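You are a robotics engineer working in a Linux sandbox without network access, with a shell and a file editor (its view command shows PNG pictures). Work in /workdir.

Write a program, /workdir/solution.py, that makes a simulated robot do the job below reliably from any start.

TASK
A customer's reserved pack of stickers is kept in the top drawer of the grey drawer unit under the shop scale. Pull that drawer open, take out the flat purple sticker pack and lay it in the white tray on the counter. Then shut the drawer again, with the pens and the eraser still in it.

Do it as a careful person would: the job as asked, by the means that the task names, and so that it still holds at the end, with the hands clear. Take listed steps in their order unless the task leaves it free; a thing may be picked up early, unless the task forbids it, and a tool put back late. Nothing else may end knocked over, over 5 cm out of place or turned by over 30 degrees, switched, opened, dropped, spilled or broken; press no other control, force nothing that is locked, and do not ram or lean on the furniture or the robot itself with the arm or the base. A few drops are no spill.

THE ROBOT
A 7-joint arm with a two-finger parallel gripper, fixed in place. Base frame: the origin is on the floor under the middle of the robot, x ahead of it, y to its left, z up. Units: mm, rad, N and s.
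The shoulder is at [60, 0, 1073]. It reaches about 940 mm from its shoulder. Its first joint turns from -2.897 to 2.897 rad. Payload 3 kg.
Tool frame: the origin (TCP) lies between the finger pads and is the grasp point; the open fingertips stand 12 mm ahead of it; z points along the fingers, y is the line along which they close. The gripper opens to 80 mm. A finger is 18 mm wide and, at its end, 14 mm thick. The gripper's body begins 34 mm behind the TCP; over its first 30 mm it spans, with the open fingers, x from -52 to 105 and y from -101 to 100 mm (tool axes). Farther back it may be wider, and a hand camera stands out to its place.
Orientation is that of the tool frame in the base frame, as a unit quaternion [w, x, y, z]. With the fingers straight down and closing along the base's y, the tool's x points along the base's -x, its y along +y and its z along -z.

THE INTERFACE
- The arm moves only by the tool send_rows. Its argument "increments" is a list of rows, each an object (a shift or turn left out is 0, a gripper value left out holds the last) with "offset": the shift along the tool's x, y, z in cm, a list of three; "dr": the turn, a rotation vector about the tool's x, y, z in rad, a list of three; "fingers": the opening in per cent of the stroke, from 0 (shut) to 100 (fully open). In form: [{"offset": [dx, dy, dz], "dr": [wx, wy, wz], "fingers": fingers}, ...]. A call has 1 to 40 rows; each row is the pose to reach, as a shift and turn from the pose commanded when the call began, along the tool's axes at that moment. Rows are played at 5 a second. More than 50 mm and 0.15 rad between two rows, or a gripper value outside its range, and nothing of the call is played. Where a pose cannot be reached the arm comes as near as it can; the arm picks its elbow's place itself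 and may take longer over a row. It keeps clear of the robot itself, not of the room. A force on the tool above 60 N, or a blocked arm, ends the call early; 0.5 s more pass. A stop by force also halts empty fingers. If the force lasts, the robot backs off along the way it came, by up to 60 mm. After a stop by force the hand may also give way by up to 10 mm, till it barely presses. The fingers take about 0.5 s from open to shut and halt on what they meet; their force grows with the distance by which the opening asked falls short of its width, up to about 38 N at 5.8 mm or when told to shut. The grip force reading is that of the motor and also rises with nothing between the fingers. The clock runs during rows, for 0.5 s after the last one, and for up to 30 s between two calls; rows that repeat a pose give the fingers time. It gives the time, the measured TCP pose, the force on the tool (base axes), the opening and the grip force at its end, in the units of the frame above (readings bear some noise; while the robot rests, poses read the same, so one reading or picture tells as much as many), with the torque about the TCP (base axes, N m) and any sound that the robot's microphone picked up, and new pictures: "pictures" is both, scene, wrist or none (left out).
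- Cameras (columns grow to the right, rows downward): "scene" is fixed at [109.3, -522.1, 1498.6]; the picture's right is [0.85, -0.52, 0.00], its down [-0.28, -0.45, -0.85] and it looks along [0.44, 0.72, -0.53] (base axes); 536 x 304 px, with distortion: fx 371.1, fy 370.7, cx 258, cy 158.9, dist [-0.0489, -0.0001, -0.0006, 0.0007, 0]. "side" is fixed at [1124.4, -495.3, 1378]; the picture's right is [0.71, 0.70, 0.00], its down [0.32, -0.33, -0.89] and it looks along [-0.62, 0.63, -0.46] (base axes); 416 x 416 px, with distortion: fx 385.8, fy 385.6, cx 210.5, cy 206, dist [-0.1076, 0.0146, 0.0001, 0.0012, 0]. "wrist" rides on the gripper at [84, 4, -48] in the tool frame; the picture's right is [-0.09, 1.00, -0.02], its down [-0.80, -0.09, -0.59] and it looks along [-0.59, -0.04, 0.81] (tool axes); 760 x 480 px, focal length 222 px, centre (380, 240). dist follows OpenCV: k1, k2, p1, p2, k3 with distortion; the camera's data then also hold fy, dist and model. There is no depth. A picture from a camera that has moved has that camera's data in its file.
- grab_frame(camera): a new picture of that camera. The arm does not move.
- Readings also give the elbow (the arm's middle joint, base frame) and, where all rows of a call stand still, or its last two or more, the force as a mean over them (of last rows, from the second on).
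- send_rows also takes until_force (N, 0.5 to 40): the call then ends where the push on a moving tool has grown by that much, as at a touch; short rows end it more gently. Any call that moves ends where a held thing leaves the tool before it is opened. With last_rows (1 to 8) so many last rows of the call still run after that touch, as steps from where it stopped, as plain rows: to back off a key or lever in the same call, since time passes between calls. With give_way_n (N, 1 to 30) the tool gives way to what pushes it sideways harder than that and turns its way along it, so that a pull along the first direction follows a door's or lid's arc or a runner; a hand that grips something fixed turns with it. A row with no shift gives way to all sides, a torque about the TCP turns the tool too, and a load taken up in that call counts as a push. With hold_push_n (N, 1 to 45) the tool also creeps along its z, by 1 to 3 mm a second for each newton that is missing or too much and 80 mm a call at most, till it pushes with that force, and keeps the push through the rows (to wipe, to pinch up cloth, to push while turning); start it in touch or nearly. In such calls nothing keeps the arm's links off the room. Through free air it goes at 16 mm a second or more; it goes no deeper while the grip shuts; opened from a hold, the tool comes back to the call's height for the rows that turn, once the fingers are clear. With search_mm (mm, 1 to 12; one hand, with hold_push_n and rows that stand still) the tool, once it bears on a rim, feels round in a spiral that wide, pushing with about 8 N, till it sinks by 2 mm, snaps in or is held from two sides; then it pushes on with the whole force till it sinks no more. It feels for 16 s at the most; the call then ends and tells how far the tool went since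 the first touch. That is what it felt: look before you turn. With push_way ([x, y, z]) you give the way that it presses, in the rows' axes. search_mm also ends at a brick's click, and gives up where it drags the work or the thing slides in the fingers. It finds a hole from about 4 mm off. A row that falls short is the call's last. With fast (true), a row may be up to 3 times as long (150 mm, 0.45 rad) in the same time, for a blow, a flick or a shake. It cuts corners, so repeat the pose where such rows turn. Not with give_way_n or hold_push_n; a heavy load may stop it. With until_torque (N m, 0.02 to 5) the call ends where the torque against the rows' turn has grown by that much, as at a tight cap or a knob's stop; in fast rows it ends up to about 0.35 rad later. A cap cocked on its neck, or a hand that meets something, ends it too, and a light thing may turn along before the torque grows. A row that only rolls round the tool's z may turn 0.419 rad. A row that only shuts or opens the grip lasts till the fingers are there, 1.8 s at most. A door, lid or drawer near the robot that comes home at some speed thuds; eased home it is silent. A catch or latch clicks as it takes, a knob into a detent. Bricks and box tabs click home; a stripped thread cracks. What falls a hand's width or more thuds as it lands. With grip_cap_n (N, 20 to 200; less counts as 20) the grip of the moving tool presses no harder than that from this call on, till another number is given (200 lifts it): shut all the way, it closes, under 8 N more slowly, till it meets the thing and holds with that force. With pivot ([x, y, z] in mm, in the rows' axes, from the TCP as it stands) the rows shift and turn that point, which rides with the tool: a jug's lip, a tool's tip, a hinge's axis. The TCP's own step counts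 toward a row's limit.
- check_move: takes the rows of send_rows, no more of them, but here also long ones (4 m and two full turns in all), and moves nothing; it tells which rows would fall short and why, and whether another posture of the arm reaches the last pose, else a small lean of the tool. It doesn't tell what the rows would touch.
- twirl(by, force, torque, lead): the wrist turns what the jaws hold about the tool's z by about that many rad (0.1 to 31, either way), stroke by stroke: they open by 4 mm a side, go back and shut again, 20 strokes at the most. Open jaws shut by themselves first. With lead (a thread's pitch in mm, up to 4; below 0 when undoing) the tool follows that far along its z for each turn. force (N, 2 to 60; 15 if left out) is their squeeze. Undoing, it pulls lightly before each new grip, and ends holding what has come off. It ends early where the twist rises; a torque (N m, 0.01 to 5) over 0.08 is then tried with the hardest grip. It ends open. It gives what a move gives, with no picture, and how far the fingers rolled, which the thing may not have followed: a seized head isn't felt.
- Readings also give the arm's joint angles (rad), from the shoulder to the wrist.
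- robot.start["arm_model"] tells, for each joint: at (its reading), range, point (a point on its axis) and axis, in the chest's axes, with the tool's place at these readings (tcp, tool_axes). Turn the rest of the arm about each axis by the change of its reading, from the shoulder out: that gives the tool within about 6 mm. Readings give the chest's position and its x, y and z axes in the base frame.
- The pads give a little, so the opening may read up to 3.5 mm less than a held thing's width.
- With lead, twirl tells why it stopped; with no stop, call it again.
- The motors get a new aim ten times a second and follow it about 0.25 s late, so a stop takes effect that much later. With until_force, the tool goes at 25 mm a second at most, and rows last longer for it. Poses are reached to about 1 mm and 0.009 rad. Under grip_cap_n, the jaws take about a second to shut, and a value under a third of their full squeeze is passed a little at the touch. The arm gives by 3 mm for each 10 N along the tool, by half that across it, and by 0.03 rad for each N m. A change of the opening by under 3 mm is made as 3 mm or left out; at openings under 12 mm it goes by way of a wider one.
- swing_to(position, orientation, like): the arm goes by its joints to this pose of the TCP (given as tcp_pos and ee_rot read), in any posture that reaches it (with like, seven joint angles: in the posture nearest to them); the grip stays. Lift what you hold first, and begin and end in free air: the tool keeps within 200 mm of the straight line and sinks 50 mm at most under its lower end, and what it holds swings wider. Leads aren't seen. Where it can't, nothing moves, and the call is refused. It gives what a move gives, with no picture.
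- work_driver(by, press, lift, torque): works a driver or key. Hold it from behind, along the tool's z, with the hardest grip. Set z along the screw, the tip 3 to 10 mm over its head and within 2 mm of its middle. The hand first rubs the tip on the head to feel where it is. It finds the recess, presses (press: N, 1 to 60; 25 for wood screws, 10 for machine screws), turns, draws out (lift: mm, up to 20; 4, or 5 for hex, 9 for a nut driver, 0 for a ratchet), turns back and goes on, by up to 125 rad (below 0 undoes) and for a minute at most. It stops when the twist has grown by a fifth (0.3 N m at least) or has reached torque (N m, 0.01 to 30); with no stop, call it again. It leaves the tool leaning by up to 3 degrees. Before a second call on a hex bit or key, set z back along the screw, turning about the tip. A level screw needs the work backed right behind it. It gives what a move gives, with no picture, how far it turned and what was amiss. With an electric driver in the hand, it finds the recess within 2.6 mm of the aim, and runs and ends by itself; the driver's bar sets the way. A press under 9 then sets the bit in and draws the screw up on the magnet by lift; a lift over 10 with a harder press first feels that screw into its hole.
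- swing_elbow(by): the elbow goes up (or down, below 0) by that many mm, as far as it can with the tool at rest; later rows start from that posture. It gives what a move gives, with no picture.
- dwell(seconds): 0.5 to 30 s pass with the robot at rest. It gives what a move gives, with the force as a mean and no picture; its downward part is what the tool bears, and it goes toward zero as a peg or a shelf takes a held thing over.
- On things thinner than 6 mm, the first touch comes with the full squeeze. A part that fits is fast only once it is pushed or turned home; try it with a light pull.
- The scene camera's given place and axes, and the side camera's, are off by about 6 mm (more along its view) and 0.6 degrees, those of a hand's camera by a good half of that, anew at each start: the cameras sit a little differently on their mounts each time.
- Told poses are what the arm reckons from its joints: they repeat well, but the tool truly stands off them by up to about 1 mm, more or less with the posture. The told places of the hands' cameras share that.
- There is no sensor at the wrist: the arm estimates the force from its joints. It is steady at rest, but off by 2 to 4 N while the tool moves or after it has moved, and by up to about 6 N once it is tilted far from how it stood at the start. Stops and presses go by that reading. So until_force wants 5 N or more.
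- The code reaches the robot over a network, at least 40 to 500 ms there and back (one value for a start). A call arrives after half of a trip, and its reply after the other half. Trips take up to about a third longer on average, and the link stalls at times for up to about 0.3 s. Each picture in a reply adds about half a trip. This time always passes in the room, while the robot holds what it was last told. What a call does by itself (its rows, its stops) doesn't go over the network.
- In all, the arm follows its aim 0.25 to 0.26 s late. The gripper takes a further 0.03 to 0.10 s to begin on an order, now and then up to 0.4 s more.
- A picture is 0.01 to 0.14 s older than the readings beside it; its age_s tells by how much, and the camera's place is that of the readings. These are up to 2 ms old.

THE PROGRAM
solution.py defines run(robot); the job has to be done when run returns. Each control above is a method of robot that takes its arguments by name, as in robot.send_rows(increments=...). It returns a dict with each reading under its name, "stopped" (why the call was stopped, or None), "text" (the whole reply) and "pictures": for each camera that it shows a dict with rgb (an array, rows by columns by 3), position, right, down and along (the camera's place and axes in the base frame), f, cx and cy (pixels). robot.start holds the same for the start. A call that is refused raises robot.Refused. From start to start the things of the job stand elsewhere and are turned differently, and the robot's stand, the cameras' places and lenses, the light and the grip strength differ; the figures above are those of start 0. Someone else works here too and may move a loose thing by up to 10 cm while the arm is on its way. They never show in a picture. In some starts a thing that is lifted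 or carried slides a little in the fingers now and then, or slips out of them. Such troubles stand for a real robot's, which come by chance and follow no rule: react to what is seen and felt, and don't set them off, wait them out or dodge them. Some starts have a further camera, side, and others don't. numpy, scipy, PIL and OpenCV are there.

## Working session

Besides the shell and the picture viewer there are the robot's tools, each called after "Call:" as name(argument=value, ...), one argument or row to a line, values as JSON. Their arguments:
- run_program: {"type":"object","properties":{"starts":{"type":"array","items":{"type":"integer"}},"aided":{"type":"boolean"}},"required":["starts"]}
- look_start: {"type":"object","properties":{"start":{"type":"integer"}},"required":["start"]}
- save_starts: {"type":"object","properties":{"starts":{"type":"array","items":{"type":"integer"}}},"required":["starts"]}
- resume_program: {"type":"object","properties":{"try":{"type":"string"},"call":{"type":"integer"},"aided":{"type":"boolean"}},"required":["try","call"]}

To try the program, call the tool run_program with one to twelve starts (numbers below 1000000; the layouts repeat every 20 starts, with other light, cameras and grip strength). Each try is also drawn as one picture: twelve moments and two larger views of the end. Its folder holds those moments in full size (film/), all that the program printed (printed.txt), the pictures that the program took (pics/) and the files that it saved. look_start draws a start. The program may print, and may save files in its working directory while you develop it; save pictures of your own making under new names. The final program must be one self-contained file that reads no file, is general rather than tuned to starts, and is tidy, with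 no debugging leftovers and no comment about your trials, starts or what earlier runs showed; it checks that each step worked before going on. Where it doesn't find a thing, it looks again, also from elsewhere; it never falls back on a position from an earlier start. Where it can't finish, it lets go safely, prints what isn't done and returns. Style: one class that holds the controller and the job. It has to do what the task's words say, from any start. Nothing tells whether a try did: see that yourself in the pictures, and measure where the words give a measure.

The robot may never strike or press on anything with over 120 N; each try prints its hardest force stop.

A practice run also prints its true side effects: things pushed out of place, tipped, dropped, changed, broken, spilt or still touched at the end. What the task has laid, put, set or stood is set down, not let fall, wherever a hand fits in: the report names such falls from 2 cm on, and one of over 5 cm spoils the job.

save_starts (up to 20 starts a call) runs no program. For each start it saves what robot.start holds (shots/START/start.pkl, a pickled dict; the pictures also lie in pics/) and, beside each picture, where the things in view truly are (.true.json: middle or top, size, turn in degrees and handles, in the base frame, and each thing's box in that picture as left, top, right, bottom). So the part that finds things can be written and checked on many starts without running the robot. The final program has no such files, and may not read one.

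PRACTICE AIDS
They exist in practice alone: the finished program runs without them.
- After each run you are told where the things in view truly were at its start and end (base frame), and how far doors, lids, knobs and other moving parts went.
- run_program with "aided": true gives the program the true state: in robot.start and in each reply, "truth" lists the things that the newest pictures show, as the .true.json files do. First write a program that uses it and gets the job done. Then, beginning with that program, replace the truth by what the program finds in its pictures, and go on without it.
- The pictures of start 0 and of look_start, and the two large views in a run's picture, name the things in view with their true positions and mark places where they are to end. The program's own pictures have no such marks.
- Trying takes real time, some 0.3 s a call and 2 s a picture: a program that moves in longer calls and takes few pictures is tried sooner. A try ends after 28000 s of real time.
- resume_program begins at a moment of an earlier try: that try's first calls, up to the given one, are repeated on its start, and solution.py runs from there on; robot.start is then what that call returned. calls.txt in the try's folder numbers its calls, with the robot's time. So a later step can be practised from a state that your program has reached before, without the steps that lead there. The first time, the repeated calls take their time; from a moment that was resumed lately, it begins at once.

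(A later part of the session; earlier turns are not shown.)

```bash
cd /workdir && ls && wc -l core.py && cat core.py
```

```text
an1.py
an2.py
an3.py
base.py
core.py
e1.py
e2.py
e3.py
geo.py
kin.py
mont.py
off.py
pics
runs
shots
solution.py
start0
t1.py
truth.py
v
1034 core.py
"""Open the top drawer, move the sticker pack to the white tray, and shut the drawer.

Lengths are in mm, angles in rad, forces in N. A "spot" is [x, y, z, heading] in the base
frame. The "unit frame" has its origin in the middle of the top handle when that drawer is
shut; its axes point out of the unit, along its front, and up.
"""

import itertools

import cv2
import numpy as np
from scipy.spatial.transform import Rotation

UP = np.array([0.0, 0.0, 1.0])

# The robot. Boxes are (low corner, high corner).
FINGERTIP = 12.0
PAD_FACE, PAD_DEPTH, PAD_END = 9.0, 9.5, 8.5   # the black pads, as the hand camera sees them
WRIST_BACK, WRIST_ASIDE = 207.0, 88.0          # from the TCP to the wrist's centre
WRIST_NEAR, WRIST_FAR = 245.0, 703.0           # its comfortable distance from the shoulder
TWIST_LOW, TWIST_HIGH = -1.65, 3.2             # the hand's heading less its bearing
STAND_PLATE = ((-208, -138, 680), (155, 218, 742))
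ROBOT_FOOT = ((-95, -95, 742), (60, 95, 890))
CAMERA_MAST = ((-195, 140, 742), (-135, 200, 1700))

# The drawer unit and the counter, in the unit frame.
BAR_THICK = 12.0
PANEL_OUT, PANEL_IN, PANEL_HALF, PANEL_TOP = -38.0, -56.0, 298.0, 69.0
BOX_FRONT, BOX_HALF, BOX_TOP, BOX_FLOOR = -69.0, 250.0, 42.0, -36.0
COUNTER_EDGE, COUNTER_UNDER, COUNTER_TOP = -7.0, 70.0, 104.0
FULL_PULL = 445.0
HANDLE_HEIGHTS = np.arange(730.0, 871.0, 5.0)  # where a counter's top handle is sought

# The loose things.
PACK_HALF, PACK_THICK = np.array([80.0, 30.0]), 14.0
TRAY_FLOOR_HALF, TRAY_RIM = np.array([142.0, 105.0]), 18.0

STAND_OFF = 45.0     # from a hold on the drawer to free air
HOVER = 130.0        # height of the TCP over the pack's bed for a close look


def rotation(vector):
    return Rotation.from_rotvec(vector).as_matrix()


def rotvec(matrix):
    return Rotation.from_matrix(matrix).as_rotvec()


def length(vector):
    return np.linalg.norm(vector, axis=-1)


def level(heading):
    """The level unit vector with that heading."""
    return np.stack([np.cos(heading), np.sin(heading), np.zeros_like(heading)], axis=-1)


def heading_of(vector):
    return np.arctan2(vector[..., 1], vector[..., 0])


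def downward(heading, tilt=0.0):
    """Tool axes with the fingers down and leaning to the heading, where the camera looks."""
    ahead, tilt = level(heading), np.asarray(tilt)[..., None]
    y = np.cross(UP, ahead)
    z = ahead * np.sin(tilt) - UP * np.cos(tilt)
    return np.stack([np.cross(y, z), y, z], axis=-1)


def grid(*axes):
    return np.stack(np.meshgrid(*axes, indexing="ij"), axis=-1).reshape(-1, len(axes)) * 1.0


def ticks(low, high, step):
    return np.linspace(low, high, int(np.ceil(abs(high - low) / step)) + 1)


def outline(half_long, half_wide, step):
    """Points round a rectangle."""
    return np.vstack([grid(ticks(-half_long, half_long, step), [-half_wide, half_wide]),
                      grid([-half_long, half_long], ticks(-half_wide, half_wide, step)[1:-1])])


def box_edges(low, high, step=22.0):
    """Points along the edges of a box."""
    points = grid(*[ticks(a, b, step) for a, b in zip(low, high)])
    return points[(np.isclose(points, low) | np.isclose(points, high)).sum(axis=1) >= 2]


def box_gap(points, boxes):
    """Each point's distance to the nearest box, below zero inside one."""
    gap = np.full(points.shape[:-1], np.inf)
    for low, high in boxes:
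        beyond = np.maximum(np.asarray(low) - points, points - np.asarray(high))
        gap = np.minimum(gap, length(np.maximum(beyond, 0)) + np.minimum(beyond.max(-1), 0))
    return gap


def laid_out(spots, points):
    """Where points of a flat pattern come to lie at each spot."""
    ahead = level(spots[:, 3])[:, None]
    return spots[:, None, :3] + points[:, :1] * ahead + points[:, 1:] * np.cross(UP, ahead)


def seen_from(spot, points):
    """Points in the level axes of a spot."""
    ahead = level(spot[3])
    return (points - spot[:3]) @ np.column_stack([ahead, np.cross(UP, ahead)])


# A pattern: (picture layer, points where it is high, points where it is low, full contrast).
BAR = ("glint", grid(ticks(-96, 96, 8), [0]),
       grid([-136, -128, -120, -112, -104, 104, 112, 120, 128, 136], [0]), 0.7)
PACK_ROUGH = ("purple", outline(64, 14, 22), outline(92, 42, 36), 0.1)
PACK = ("purple", np.vstack([outline(73 - d, 23 - d, 7 + d) for d in (0, 2, 5, 10)]),
        np.vstack([outline(78 + d, 28 + d, 7 + d) for d in (0, 2, 5, 10)]), 0.12)
TRAY_ROUGH = ("light", np.vstack([outline(132, 94, 66), outline(60, 30, 120)]),
              outline(168, 130, 70), 0.25)
TRAY = ("light", np.vstack([outline(148 - d, 110 - d, 16 + d) for d in (0, 3, 12, 25)]),
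        np.vstack([outline(154 + d, 116 + d, 16 + d) for d in (0, 3, 10, 20)]), 0.25)


class StickerJob:
    """The robot's controller and the job."""

    def __init__(self, robot):
        self.robot = robot
        self.random = np.random.default_rng(0)
        model = robot.start["arm_model"]
        chest = np.array(robot.start["chest position"])
        self.joint_zero = np.array(model["at"])
        self.joint_low, self.joint_high = np.array(model["range"]).T
        self.joint_points = np.array(model["point"]) + chest
        self.joint_axes = np.array(model["axis"]) / length(np.array(model["axis"]))[:, None]
        self.tcp_zero = np.array(model["tcp"]) + chest
        self.tool_zero = np.array(model["tool_axes"]).T
        self.shoulder = self.joint_points[0]
        self.read(robot.start)

        self.lens = (robot.start["pictures"]["wrist"]["position"] - self.tcp) @ self.tool
        self.lens_readings = []
        self.hand = np.vstack([box_edges((-24, -101, -130), (24, 101, -34)),
                               box_edges((-56, -22, -90), (-34, 22, -42)),
                               box_edges(self.lens + (0, -22, -30), self.lens + (22, 22, 12))])

        self.home = None        # origin of the unit frame
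        self.axes = None        # its axes, as rows
        self.opening = 0.0      # how far the drawer stands out
        self.tray = None        # spot of the tray's rim
        self.holding = None     # "drawer", "pack" or None

    # ------------------------------------------------------------------ the arm's model

    def forward(self, joints):
        """TCPs, tool axes, joint points and joint axes for many sets of joint angles."""
        turn = np.tile(np.eye(3), (len(joints), 1, 1))
        shift = np.zeros((len(joints), 3))
        points, axes = [], []
        for point, axis, angle in zip(self.joint_points, self.joint_axes,
                                      (joints - self.joint_zero).T):
            points.append(turn @ point + shift)
            axes.append(turn @ axis)
            turn = turn @ rotation(np.outer(angle, axis))
            shift = points[-1] - turn @ point
        return (turn @ self.tcp_zero + shift, turn @ self.tool_zero,
                np.stack(points, axis=1), np.stack(axes, axis=1))

    def inverse(self, tcp, tool, joints, steps=8, ease=0):
        """Bend postures to a pose, easing off the joint limits for the first steps.

        Gives the postures and which of them reach the pose.
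        """
        for step in range(steps):
            now, turned, points, axes = self.forward(joints)
            miss = np.hstack([(tcp - now) / 300, rotvec(tool @ turned.mT)])[..., None]
            jacobian = np.dstack([np.cross(axes, now[:, None] - points) / 300, axes]).mT
            back = jacobian.mT @ np.linalg.inv(jacobian @ jacobian.mT + 1e-3 * np.eye(6))
            wish = (np.exp((self.joint_low - joints) / 0.25)
                    - np.exp((joints - self.joint_high) / 0.25))[..., None] * 0.2 * (step < ease)
            change = (wish + back @ (miss - jacobian @ wish))[..., 0]
            change /= np.maximum(1, np.abs(change).max(axis=1, keepdims=True) / 0.3)
            joints = np.clip(joints + change, self.joint_low, self.joint_high)
        return joints, length(miss[..., 0]) < 0.005

    def slack(self, joints):
        """How far each joint is from its nearer limit."""
        return np.minimum(joints - self.joint_low, self.joint_high - joints)

    def postures(self, tcp, tool):
        """Elbow-up postures that reach a pose, the most comfortable first."""
        bearing = heading_of(tcp - WRIST_BACK * tool[:, 2] - self.shoulder)
        seeds = [[bearing - 0.7 * lean, 0.3, lean, 2.0, roll, 1.0, twist] for lean, roll, twist
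                 in itertools.product((-0.6, -0.3, 0, 0.3, 0.6), (-2, 0, 2), (-2.6, -0.8, 1.0))]
        joints, reached = self.inverse(tcp, tool, np.array(seeds), steps=36, ease=26)
        joints = joints[reached & (np.abs(joints[:, 2]) < 1.2) & (joints[:, 3] > 0.55)]
        strain = np.exp(-self.slack(joints) / 0.2).sum(axis=1) + 0.5 * joints[:, 2] ** 2
        return joints[np.argsort(strain + (joints[:, 5] < 0.1))]

    def twist(self, tcp, heading):
        """A downward hand's heading less its bearing, within the turn that the wrist has."""
        low = (TWIST_LOW + TWIST_HIGH) / 2 - np.pi
        return (heading - heading_of(tcp - self.shoulder) - low) % (2 * np.pi) + low

    def within_reach(self, tcp, heading, tilt, rise):
        """Which downward poses are comfortable, also when lifted by rise."""
        z = downward(heading, tilt)[..., 2]
        twist = self.twist(tcp, heading)
        good = (twist > TWIST_LOW) & (twist < TWIST_HIGH)
        for height in (0, rise):
            span = tcp + height * UP - WRIST_BACK * z - self.shoulder
            along = (span * z).sum(axis=-1)
            wrist = np.hypot(length(np.cross(span, z)) - WRIST_ASIDE, along)
            good &= (wrist > WRIST_NEAR) & (wrist < WRIST_FAR)
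        return good

    # ------------------------------------------------------------------ the room's model

    def to_unit(self, points):
        return (points - self.home) @ self.axes.T

    def from_unit(self, points):
        return self.home + np.asarray(points) @ self.axes

    def furniture(self, opening):
        """The counter and the drawer, as boxes in the unit frame."""
        front = opening + PANEL_IN
        return [((-700, -1600, COUNTER_UNDER), (COUNTER_EDGE, 1600, COUNTER_TOP + TRAY_RIM)),
                ((-700, -1600, -900), (8, 1600, -100)),
                ((-700, -1600, -900), (8, -PANEL_HALF - 20, COUNTER_UNDER)),
                ((opening + PANEL_OUT, -102, -6), (opening + 6, 102, 6)),
                ((front, -PANEL_HALF, -72), (opening + PANEL_OUT, PANEL_HALF, PANEL_TOP)),
                ((opening + BOX_FRONT, -BOX_HALF, -60), (front, BOX_HALF, BOX_TOP)),
                ((-700, BOX_HALF, -60), (front, PANEL_HALF, BOX_TOP)),
                ((-700, -PANEL_HALF, -60), (front, -BOX_HALF, BOX_TOP)),
                ((-700, -BOX_HALF, -60), (front, BOX_HALF, BOX_FLOOR + 16))]

    def hand_gap(self, tcp, tool, opening):
        """The least distance from the hand's body to the furniture, for many poses."""
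        points = self.to_unit(tcp[:, None] + self.hand @ tool.mT)
        return box_gap(points, self.furniture(opening)).min(axis=1)

    def arm_gaps(self, joints):
        """The arm's least distances to the robot itself and to the room, for many postures."""
        tcp, tool, points, axes = self.forward(joints)
        elbow, wrist, forearm = points[:, 3], points[:, 5], axes[:, 4]
        balls = [(points[:, 2] - 120 * axes[:, 2], 65), (elbow - 55 * axes[:, 3], 65),
                 (elbow + 55 * axes[:, 3], 65), (wrist - 270 * forearm, 65),
                 (wrist - 130 * forearm + 65 * axes[:, 5], 50), (wrist + 75 * axes[:, 5], 55),
                 (wrist, 55)] + [(tcp - back * tool[..., 2], 50) for back in (140, 190, 240)]
        fingers = np.vstack([grid([-9, 9], [-1, 1], [z]) * (1, self.width / 2 + out, 1)
                             for out, z in ((0, FINGERTIP), (14, FINGERTIP), (0, -10), (26, -20))])
        skin = tcp[:, None] + np.vstack([self.hand, fingers]) @ tool.mT
        body = np.hstack([np.stack([centre for centre, _ in balls], axis=1), skin])
        radius = np.r_[[size for _, size in balls], np.zeros(skin.shape[1])]

        outer = body[:, 4:] - self.shoulder
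        column = np.hypot(length(outer[..., :2]), np.maximum(outer[..., 2], 0)) - 80
        trunk = np.minimum(column, length(outer) - 135) - radius[4:]
        stand = box_gap(body, (STAND_PLATE, ROBOT_FOOT, CAMERA_MAST)) - radius
        if self.home is None:
            room = body[..., 2] - (HANDLE_HEIGHTS[-1] + 150)
        else:
            goods = [((-700, -1600, 0), (-60, 1600, 220)), ((-700, -1600, 0), (-390, 1600, 540))]
            room = box_gap(self.to_unit(body), self.furniture(self.opening) + goods)
        return np.minimum(trunk.min(axis=1), stand.min(axis=1)), (room - radius).min(axis=1)

    def climb(self, score, best, spread, rounds=12, tries=150):
        """Improve a guess by ever smaller random steps; gives it and its score."""
        for number in range(rounds):
            guesses = best + self.random.normal(size=(tries, len(best))) * spread * 0.75 ** number
            guesses[0] = best
            scores = score(guesses)
            best = guesses[scores.argmax()]
        return best, scores.max()

    def route(self, goal):
        """Postures that lead to the goal clear of everything, or None."""
        ends = np.array([self.joints, goal])
        need = min(35.0, np.min(self.arm_gaps(ends)) - 4)
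        share = np.linspace(0, 1, 15)[1:, None]

        def corners(vias):
            vias = np.clip(vias.reshape(-1, 2, 7), self.joint_low + 0.08, self.joint_high - 0.08)
            both = np.broadcast_to(ends, vias.shape)
            return np.hstack([both[:, :1], vias, both[:, 1:]])

        def shortfall(vias):
            path = corners(vias)
            dense = path[:, :-1, None] + np.diff(path, axis=1)[:, :, None] * share
            gap = np.minimum(*self.arm_gaps(dense.reshape(-1, 7)))
            return np.maximum(need - gap, 0).reshape(len(path), -1)

        def merit(vias):
            way = length(np.diff(corners(vias), axis=1) * (2, 2, 2, 2, 1, 1, 0.5)).sum(axis=1)
            return -way - 0.2 * shortfall(vias).sum(axis=1)

        vias = np.linspace(*ends, 4)[1:3].ravel()
        if not shortfall(vias).any():
            return [goal]
        for spread in (0.25, 0.4, 0.6):
            vias, _ = self.climb(merit, vias, spread, rounds=6, tries=30)
            if shortfall(vias).max() < 2:
                return list(corners(vias)[0, 1:])
        return None

    # ------------------------------------------------------------------ moving

    def read(self, reply):
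        """Keep a reply's readings; tells whether the call was stopped early."""
        self.tcp = np.array(reply["tcp_pos"])
        self.tool = Rotation.from_quat(np.roll(reply["ee_rot"], -1)).as_matrix()
        self.joints = np.array(reply["joint angles"])
< truncated lines 336-741 >
...=force, give_way_n=8)
            self.opening += (self.tcp - before) @ self.axes[0]
            if stopped:
                break
        return stopped

    def let_go(self):
        """Free the hand of whatever it holds and back it off; a pack is set down first."""
        if self.holding == "drawer":
            self.set_fingers(50)
            self.glide(self.tcp - STAND_OFF * self.tool[:, 2], step=10)
        elif self.holding == "pack":
            if self.has_pack():
                self.glide(np.r_[self.tcp[:2], self.home[2] + BOX_FLOOR], until_force=6)
            self.set_fingers(80)
            self.lift_clear()
        self.holding = None

    def recheck_drawer(self):
        """Look where the drawer stands after the hand has missed or lost it."""
        self.set_fingers(80)
        for aside in (0.0, -0.2, 0.2):
            shots = self.look_down(self.from_unit([self.opening + 40, 0, 0]), 380, aside)
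            if shots and self.update_opening(shots, 300):
                return
        raise RuntimeError("the drawer's handle was lost from sight")

    def slide_drawer(self, part, goal):
        """Slide the drawer towards an opening, as far as the arm can take it by that part."""
        for _ in range(3):
            reach, pose, postures = self.plan_slide(part, goal)
            if pose is None or (abs(reach - self.opening) < 10 and reach != goal):
                return False
            held = self.take_hold(part, pose, postures)
            if held:
                if part == "handle":
                    self.home[2] += self.tcp[2] - pose[0][2]
                grip, start = self.width, self.tcp
                self.shift_drawer(max(reach, min(20.0, self.opening)), 40)
                if reach == 0:
                    self.push_home()
                held = abs(self.width - grip) < 3
                if held and reach > 0:
                    self.align_unit(self.tcp - start)
            self.let_go()
            if held:
                return True
            self.recheck_drawer()
        raise RuntimeError(f"the fingers did not keep hold of the drawer's {part}")

    def align_unit(self, stroke):
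        """Turn the unit frame to the way that the runners have led the hand."""
        if stroke @ self.axes[0] > 200:
            out = level(heading_of(stroke))
            self.axes = np.array([out, np.cross(UP, out), UP])

    def push_home(self):
        """Ease the held drawer against its stop, more firmly if it sticks short of it."""
        for force in (12, 22, 35):
            if self.shift_drawer(min(self.opening, 0) - 25, force) and self.opening < 10:
                return
        raise RuntimeError("the drawer did not go home")

    def open_drawer(self):
        self.slide_drawer("handle", self.free_travel())
        if self.opening < 170:
            raise RuntimeError("the drawer did not come out far enough")

    def open_further(self):
        """Draw the drawer out by its panel, where the handle comes too near the robot."""
        goal = self.free_travel()
        return goal > self.opening + 15 and self.slide_drawer("panel", goal)

    def shut_drawer(self):
        for _ in range(3):
            if self.opening > 230 and self.plan_slide("handle", 0.0)[0] > 0:
                self.slide_drawer("panel", 200.0)
            self.slide_drawer("handle", 0.0)
            self.recheck_drawer()
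            if self.opening < 10:
                return
        raise RuntimeError("the drawer still stands open")

    # ------------------------------------------------------------------ the pack

    def has_pack(self):
        return abs(self.width - 2 * PACK_HALF[1] + 1) < 7

    def in_drawer(self, point):
        return self.to_unit(point)[2] < COUNTER_UNDER

    def tray_margin(self, spots):
        """How far packs at these spots keep inside the edge of the tray's floor."""
        corners = seen_from(self.tray, laid_out(spots, grid([-1, 1], [-1, 1]) * PACK_HALF))
        return (TRAY_FLOOR_HALF - np.abs(corners)).min(axis=(1, 2))

    def overhang(self, tcp, heading):
        """How far a hand reaches past the tray and the counter's edge, among the other goods."""
        tips = laid_out(np.c_[tcp, heading], np.array([[-self.lens[0] - 22, 0], [56, 0],
                                                       [0, 101], [0, -101]]))
        past_tray = (np.abs(seen_from(self.tray, tips)) - TRAY_FLOOR_HALF - 8).max(axis=2)
        return np.minimum(past_tray, -70 - self.to_unit(tips)[..., 0]).max(axis=1).clip(0)

    def plan_placing(self, lead, tilt, twist):
        """Where in the tray to lay a pack whose middle is lead ahead of the TCP.

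        Gives the TCP's spot and a cost, which is infinite where nothing is in reach.
        """
        places = laid_out(self.tray[None], grid(ticks(-105, 105, 15), ticks(-70, 70, 10)))[0]
        headings = self.tray[3] + np.arange(24) * np.pi / 12
        spots = np.c_[np.repeat(places, len(headings), axis=0), np.tile(headings, len(places))]
        margin = self.tray_margin(spots)
        spots, margin = spots[margin > 4], margin[margin > 4]
        heading = spots[:, 3]
        tcp = spots[:, :3] - lead * level(heading)
        cost = (60 * np.exp(-margin / 18) + 0.5 * self.overhang(tcp, heading)
                + 1.5 * np.abs(self.twist(tcp, heading) - twist))
        cost[~self.within_reach(tcp, heading, tilt, 45) | (self.to_unit(tcp)[:, 0] > -15)] = np.inf
        return np.r_[tcp[cost.argmin()], heading[cost.argmin()]], cost.min()

    def plan_grasp(self, pack, shots=()):
        """The best grasp across the pack's thick part, as (TCP's spot, lead, tilt), or None."""
        along, flip, tilt = grid(ticks(-48, 24, 8), [0, np.pi], ticks(-0.36, 0.24, 0.12)).T
        heading = pack[3] + flip
        tcp = pack[:3] + np.outer(along, level(pack[3])) + UP * (FINGERTIP - PACK_THICK / 2 + 1)
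        lead = -along * np.cos(flip)
        gap = np.minimum.reduce([self.hand_gap(tcp + UP * rise, downward(heading, tilt), self.opening)
                                 for rise in (0, 30, 60, 90)])
        cost = 0.004 * (along + 8) ** 2 + 25 * np.abs(tilt) + 60 * np.exp(-gap.clip(0) / 8)
        if not self.in_drawer(pack[:3]):
            cost += 0.5 * self.overhang(tcp, heading)
        for shot, side in itertools.product(shots, (-1, 1)):
            beds = laid_out(np.c_[tcp - 6 * UP, heading], grid(ticks(-14, 14, 4), side * ticks(38, 58, 4)))
            for layer in ("light", "red"):
                clutter = np.nan_to_num(np.ptp(self.sample(shot, layer, beds), axis=1))
                cost += 60 * np.clip(clutter - 0.15, 0, 0.4)
        cost[(gap < 5) | ~self.within_reach(tcp, heading, tilt, HOVER)] = np.inf
        best, best_cost = None, np.inf
        for i in np.argsort(cost):
            if cost[i] >= best_cost:
                break
            placing = self.plan_placing(lead[i], tilt[i], self.twist(tcp[i], heading[i]))[1]
            if cost[i] + placing < best_cost:
                best, best_cost = (np.r_[tcp[i], heading[i]], lead[i], tilt[i]), cost[i] + placing
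        return best

    def hover_over(self, spot, tilt):
        """Bring the downward hand over a spot, clear of the drawer's walls."""
        tcp, tool = spot[:3] + HOVER * UP, downward(spot[3], tilt)
        if length(tcp - self.tcp) < 30 and length(rotvec(tool @ self.tool.T)) < 0.15:
            self.glide(tcp, tool, until_force=12)
        elif not self.travel(self.postures(tcp, tool)):
            raise RuntimeError("the hand cannot get over the sticker pack")

    def lift_clear(self):
        """Lift the empty hand straight out of the drawer or the tray."""
        if self.in_drawer(self.tcp):
            self.glide(np.r_[self.tcp[:2], self.home[2] + COUNTER_TOP], until_force=15)
        else:
            self.glide(self.tcp + 35 * UP, step=10)
            self.rise_to(self.home[2] + COUNTER_TOP + HOVER + 25)

    def nudge(self, pack):
        """Slide a pack that the hand cannot straddle towards the open middle of the drawer."""
        way = (self.from_unit([(self.opening + BOX_FRONT) / 2, 0, 0]) - pack[:3]) * (1, 1, 0)
        way *= min(1.0, 45 / length(way))
        along, heading, tilt = grid(ticks(-52, 30, 10), np.arange(24) * np.pi / 12,
                                    ticks(-0.36, 0.24, 0.12)).T
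        tcp = pack[:3] + np.outer(along, level(pack[3])) + UP * (FINGERTIP + PACK_THICK / 2)
        gap = np.minimum.reduce([self.hand_gap(tcp + shift, downward(heading, tilt), self.opening)
                                 for shift in (0, 40 * UP, 80 * UP, way, way + 60 * UP)])
        cost = 0.2 * np.abs(along + 10) + 25 * np.abs(tilt) + 60 * np.exp(-gap.clip(0) / 10)
        cost[(gap < 6) | ~self.within_reach(tcp, heading, tilt, HOVER)] = np.inf
        i = cost.argmin()
        if np.isinf(cost[i]) or not self.in_drawer(pack[:3]) or length(way) < 15:
            raise RuntimeError("no grasp takes the sticker pack from where it lies to the tray")
        self.hover_over(np.r_[tcp[i], heading[i]], tilt[i])
        self.set_fingers(0)
        self.glide(tcp[i] - 6 * UP, until_force=6)
        if abs(self.tcp[2] - tcp[i, 2]) < 5:
            self.glide(self.tcp + way, hold_push_n=6, push_way=(-UP @ self.tool).tolist())
        self.lift_clear()
        self.set_fingers(80)

    def pick(self, pack):
        """Take the pack from where it was seen; gives (lead, tilt), or None to look again."""
        shots = []
        for _ in range(4):
            grasp = self.plan_grasp(pack, shots)
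            if grasp is None:
                deep = self.in_drawer(pack[:3]) and self.to_unit(pack[:3])[0] < 130
                if not (deep and self.open_further()):
                    self.nudge(pack)
                self.set_fingers(80)
                return None
            spot, lead, tilt = grasp
            self.hover_over(spot, tilt)
            before, looked = pack, bool(shots)
            shots = [self.snap()]
            pack = self.pack_near(shots, before)
            if pack is None:
                return None
            if looked and length(pack[:3] - before[:3]) < 5 and np.cos(pack[3] - before[3]) > 0.998:
                break
        else:
            return None

        tcp = spot[:3] + pack[:3] - before[:3]
        self.glide(tcp + 25 * UP, downward(spot[3], tilt), until_force=8)
        touched = self.glide(tcp - 12 * UP, step=2, until_force=5)
        if touched and self.tcp[2] < tcp[2] + 8:
            self.glide(self.tcp + 1.5 * UP)
            self.set_fingers(0, grip_cap_n=22)
            if self.has_pack():
                self.holding = "pack"
                return lead, tilt
            self.set_fingers(80)
        self.lift_clear()
        return None

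    def carry(self, places, heading, tilt):
        """Carry the pack through places while turning to a heading; tells if it is still held."""
        corners = np.array([self.tcp, *places])
        run = np.r_[0, np.cumsum(length(np.diff(corners, axis=0)) + 1e-6)]
        start = heading_of(np.cross(self.tool[:, 1], UP))
        bearings = np.unwrap(heading_of(corners - self.shoulder))
        turn = (bearings[-1] - bearings[0]
                + self.twist(corners[-1], heading) - self.twist(self.tcp, start))
        count = int(max(run[-1] / 18, abs(turn) / 0.085)) + 2
        poses = [(np.array([np.interp(part * run[-1], run, axis) for axis in corners.T]),
                  downward(start + turn * part, tilt))
                 for part in (1 - np.cos(np.arange(1, count + 1) * np.pi / count)) / 2]
        stopped = self.follow(poses)
        if stopped:
            self.read(self.robot.dwell(seconds=0.5))
        if self.has_pack() and length(self.tcp - corners[-1]) > 12:
            raise RuntimeError("the arm was held up while carrying the sticker pack")
        return self.has_pack()

    def place(self, lead, tilt):
        """Carry the held pack low over drawer and counter, and set it down in the tray."""
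        height = self.tray[2] + 42
        from_drawer = self.in_drawer(self.tcp)
        self.glide(np.r_[self.tcp[:2], height], step=8)
        if not self.has_pack():
            return
        if self.tcp[2] < height - 8:
            raise RuntimeError("the sticker pack could not be lifted out")
        for attempt in range(3):
            twist = self.twist(self.tcp, heading_of(np.cross(self.tool[:, 1], UP)))
            spot, cost = self.plan_placing(lead, tilt, twist)
            if np.isinf(cost):
                raise RuntimeError("the tray is out of reach")
            places = [spot[:3]]
            side = self.to_unit(spot[:3])[1]
            if from_drawer and attempt == 0 and abs(side) > BOX_HALF:
                places = [*self.from_unit([[-5, np.sign(side) * (BOX_HALF - 80), 0],
                                           [-60, np.sign(side) * BOX_HALF, 0]]), spot[:3]]
            if not self.carry([np.r_[place[:2], height] for place in places], spot[3], tilt):
                return
            self.snap()
            break
        if self.glide(np.r_[spot[:2], self.tray[2] - TRAY_RIM], step=3, until_force=5):
            self.set_fingers(80)
            self.holding = None
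            self.lift_clear()

    def move_pack(self):
        """Get the pack into the tray, taking it up again until it is seen to lie there."""
        pack = None
        for _ in range(10):
            if pack is None:
                pack = self.find_pack()
            if pack is None:
                if self.open_further():
                    continue
                raise RuntimeError("the sticker pack was not found")
            grip = self.pick(pack)
            pack = None
            if grip is None:
                continue
            self.place(*grip)
            self.let_go()
            shots = self.look_down(self.tray[:3], 320)
            self.refit_tray(shots, self.tray)
            pack = self.pack_in(shots, self.counter_spots())
            if pack is not None and self.tray_margin(pack[None])[0] > -3:
                return
        raise RuntimeError("the sticker pack kept getting away")

    # ------------------------------------------------------------------ the job

    def survey(self):
        self.set_fingers(80)
        self.find_tray(self.find_unit())

    def attempt(self, step, what):
        """Run a step; where it fails, let go and say so."""
        try:
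            step()
            return True
        except (RuntimeError, self.robot.Refused) as trouble:
            print(f"Not done: {what} ({trouble}).")
            self.let_go()
            return False

    def run(self):
        if self.attempt(self.survey, "the whole job"):
            if self.attempt(self.open_drawer, "opening the drawer and moving the sticker pack"):
                self.set_fingers(80)
                self.attempt(self.move_pack, "laying the sticker pack in the tray")
            self.attempt(self.shut_drawer, "shutting the drawer")


def run(robot):
    StickerJob(robot).run()
```

```bash
cd /workdir && cat off.py t1.py geo.py truth.py mont.py; ls runs
```

```text
# offline harness: replay stored pictures through the perception code
import pickle,numpy as np,time
from core import *
from geo import frame
np.set_printoptions(precision=2,suppress=True,linewidth=200)
class Fake:
    class Refused(Exception):pass
    def __init__(s,start): s.start=start
    def grab_frame(s,camera): return {'pictures':{'wrist':s.pic}}
def job(i):
    return StickerJob(Fake(pickle.load(open(f'shots/{i}/start.pkl','rb'))))
def shot(j,c):
    j.robot.pic=c;j.tcp=c['p'];j.tool=c['R'];j.width=c['width'];j.holding=c.get('holding');return j.snap()
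from off import *
for i in(1,4,5,7,9,10):
    j=job(i);l0=j.lens.copy();S={c['tag']:c for c in pickle.load(open(f'runs/004_start{i}/shots.pkl','rb'))}
    sh={k:shot(j,S[k]) for k in S}
    print(i,'lens',j.lens-l0,np.std(j.lens_readings,axis=0))
    h,h0,a,s=frame(S['s0']['truth']);t=time.time()
    sv=[sh[k] for k in('s0','s1','s2')]
    sp=j.top_handle(sv)
    if sp is None:print('  none');continue
    j.place_unit(sv,sp)
    print('  handle',np.array([a,s,UP])@(sp[:3]-h),np.degrees(j.axes[0]@s),j.match(sv,BAR,sp[None]),j.handles_below(sv,sp),(h-h0)@a,'%.1fs'%(time.time()-t))
    t=time.time();g=j.tray_in(sv);T=S['s0']['truth']['weighing tray'];c=np.array(T.get('top',T.get('centre')))
    print('  tray',[(x[:2]-c[:2]).round() for x in g],j.refit_tray([sh['t0']],g[0]),j.tray[:3]-c,(np.degrees(j.tray[3])-T['yaw']+90)%180-90,j.match([sh['t0']],TRAY,j.tray[None]),'%.1fs'%(time.time()-t))
    if i==10:continue
    j.opening=S['d0']['truth']['top supply unit drawer']['now'];j.home=h0;P=S['d0']['truth']['sticker pack']
    for k in('d0','d1'):
        t=time.time();p=j.pack_in([sh[k]],j.drawer_spots());print('  pack',seen_from(np.r_[P['centre'],np.radians(P['yaw']+90)],p[:3]),(np.degrees(p[3])-P['yaw']+90)%360-180,j.match([sh[k]],PACK,p[None]+np.r_[4*level(p[3]),0]),'%.1fs'%(time.time()-t))
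    j.opening+=20;print('  open',j.update_opening([sh['d0']],60),j.opening-S['d0']['truth']['top supply unit drawer']['now'])
import numpy as np,cv2,pickle
from kin import *
Z=np.array([0,0,1.])
np.set_printoptions(precision=1,suppress=True,linewidth=200)
def axes(c): return np.array([c['right'],c['down'],c['along']])
def proj(c,P):
    v=(np.asarray(P)-c['position'])@axes(c).T
    z=np.maximum(v[...,2],1e-3)
    return np.stack([c['cx']+c['f']*v[...,0]/z,c['cy']+c['f']*v[...,1]/z],-1)
def ray(c,uv):
    uv=np.asarray(uv,float)
    return np.stack([(uv[...,0]-c['cx'])/c['f'],(uv[...,1]-c['cy'])/c['f'],np.ones(uv.shape[:-1])],-1)@axes(c)
def onplane(c,uv,n,d):
    r=ray(c,uv);return c['position']+r*((d-c['position']@n)/(r@n))[...,None]
def tri(obs):
    A=np.zeros((3,3));b=np.zeros(3)
    for c,uv in obs:
        r=unit(ray(c,uv));M=np.eye(3)-np.outer(r,r);A+=M;b+=M@c['position']
    return np.linalg.solve(A,b)
def frame(tr):
    D=tr['top supply unit drawer'];h=np.array(D['handles'][0]);a=h-np.array(D['centre']);a[2]=0;a=unit(a)
    return h,h-a*D['now'],a,np.cross(Z,a)
def topview(c,centre,u,v,half,res=1.0):
    g=np.mgrid[-half[1]:half[1]+res/2:res,-half[0]:half[0]+res/2:res]
    P=np.asarray(centre)+g[1][...,None]*u+g[0][...,None]*v
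    uv=proj(c,P).astype(np.float32)
    return cv2.remap(c['rgb'],uv[...,0],uv[...,1],cv2.INTER_CUBIC)
import json,pickle,numpy as np,glob
def truth(i):
    th={}
    for f in glob.glob(f'shots/{i}/pics/*.true.json'):
        for t in json.load(open(f))['things']: th.setdefault(t['name'],{}).update(t)
    return th
import sys,cv2,numpy as np
def mont(files,out,cols=4,scale=1.0,labels=None):
    ims=[cv2.imread(f) if isinstance(f,str) else f for f in files]
    ims=[cv2.resize(i,None,fx=scale,fy=scale,interpolation=cv2.INTER_AREA if scale<1 else cv2.INTER_CUBIC) for i in ims]
    H=max(i.shape[0] for i in ims);W=max(i.shape[1] for i in ims)
    rows=(len(ims)+cols-1)//cols
    M=np.zeros((rows*H,cols*W,3),np.uint8)
    for k,i in enumerate(ims):
        r,c=divmod(k,cols)
        M[r*H:r*H+i.shape[0],c*W:c*W+i.shape[1]]=i
        cv2.putText(M,str(labels[k] if labels else k),(c*W+4,r*H+18),0,0.6,(0,255,255),2)
    cv2.imwrite(out,M)
002_start13
003_start0
004_start1
004_start10
004_start4
004_start5
004_start7
004_start9
005_start5
```

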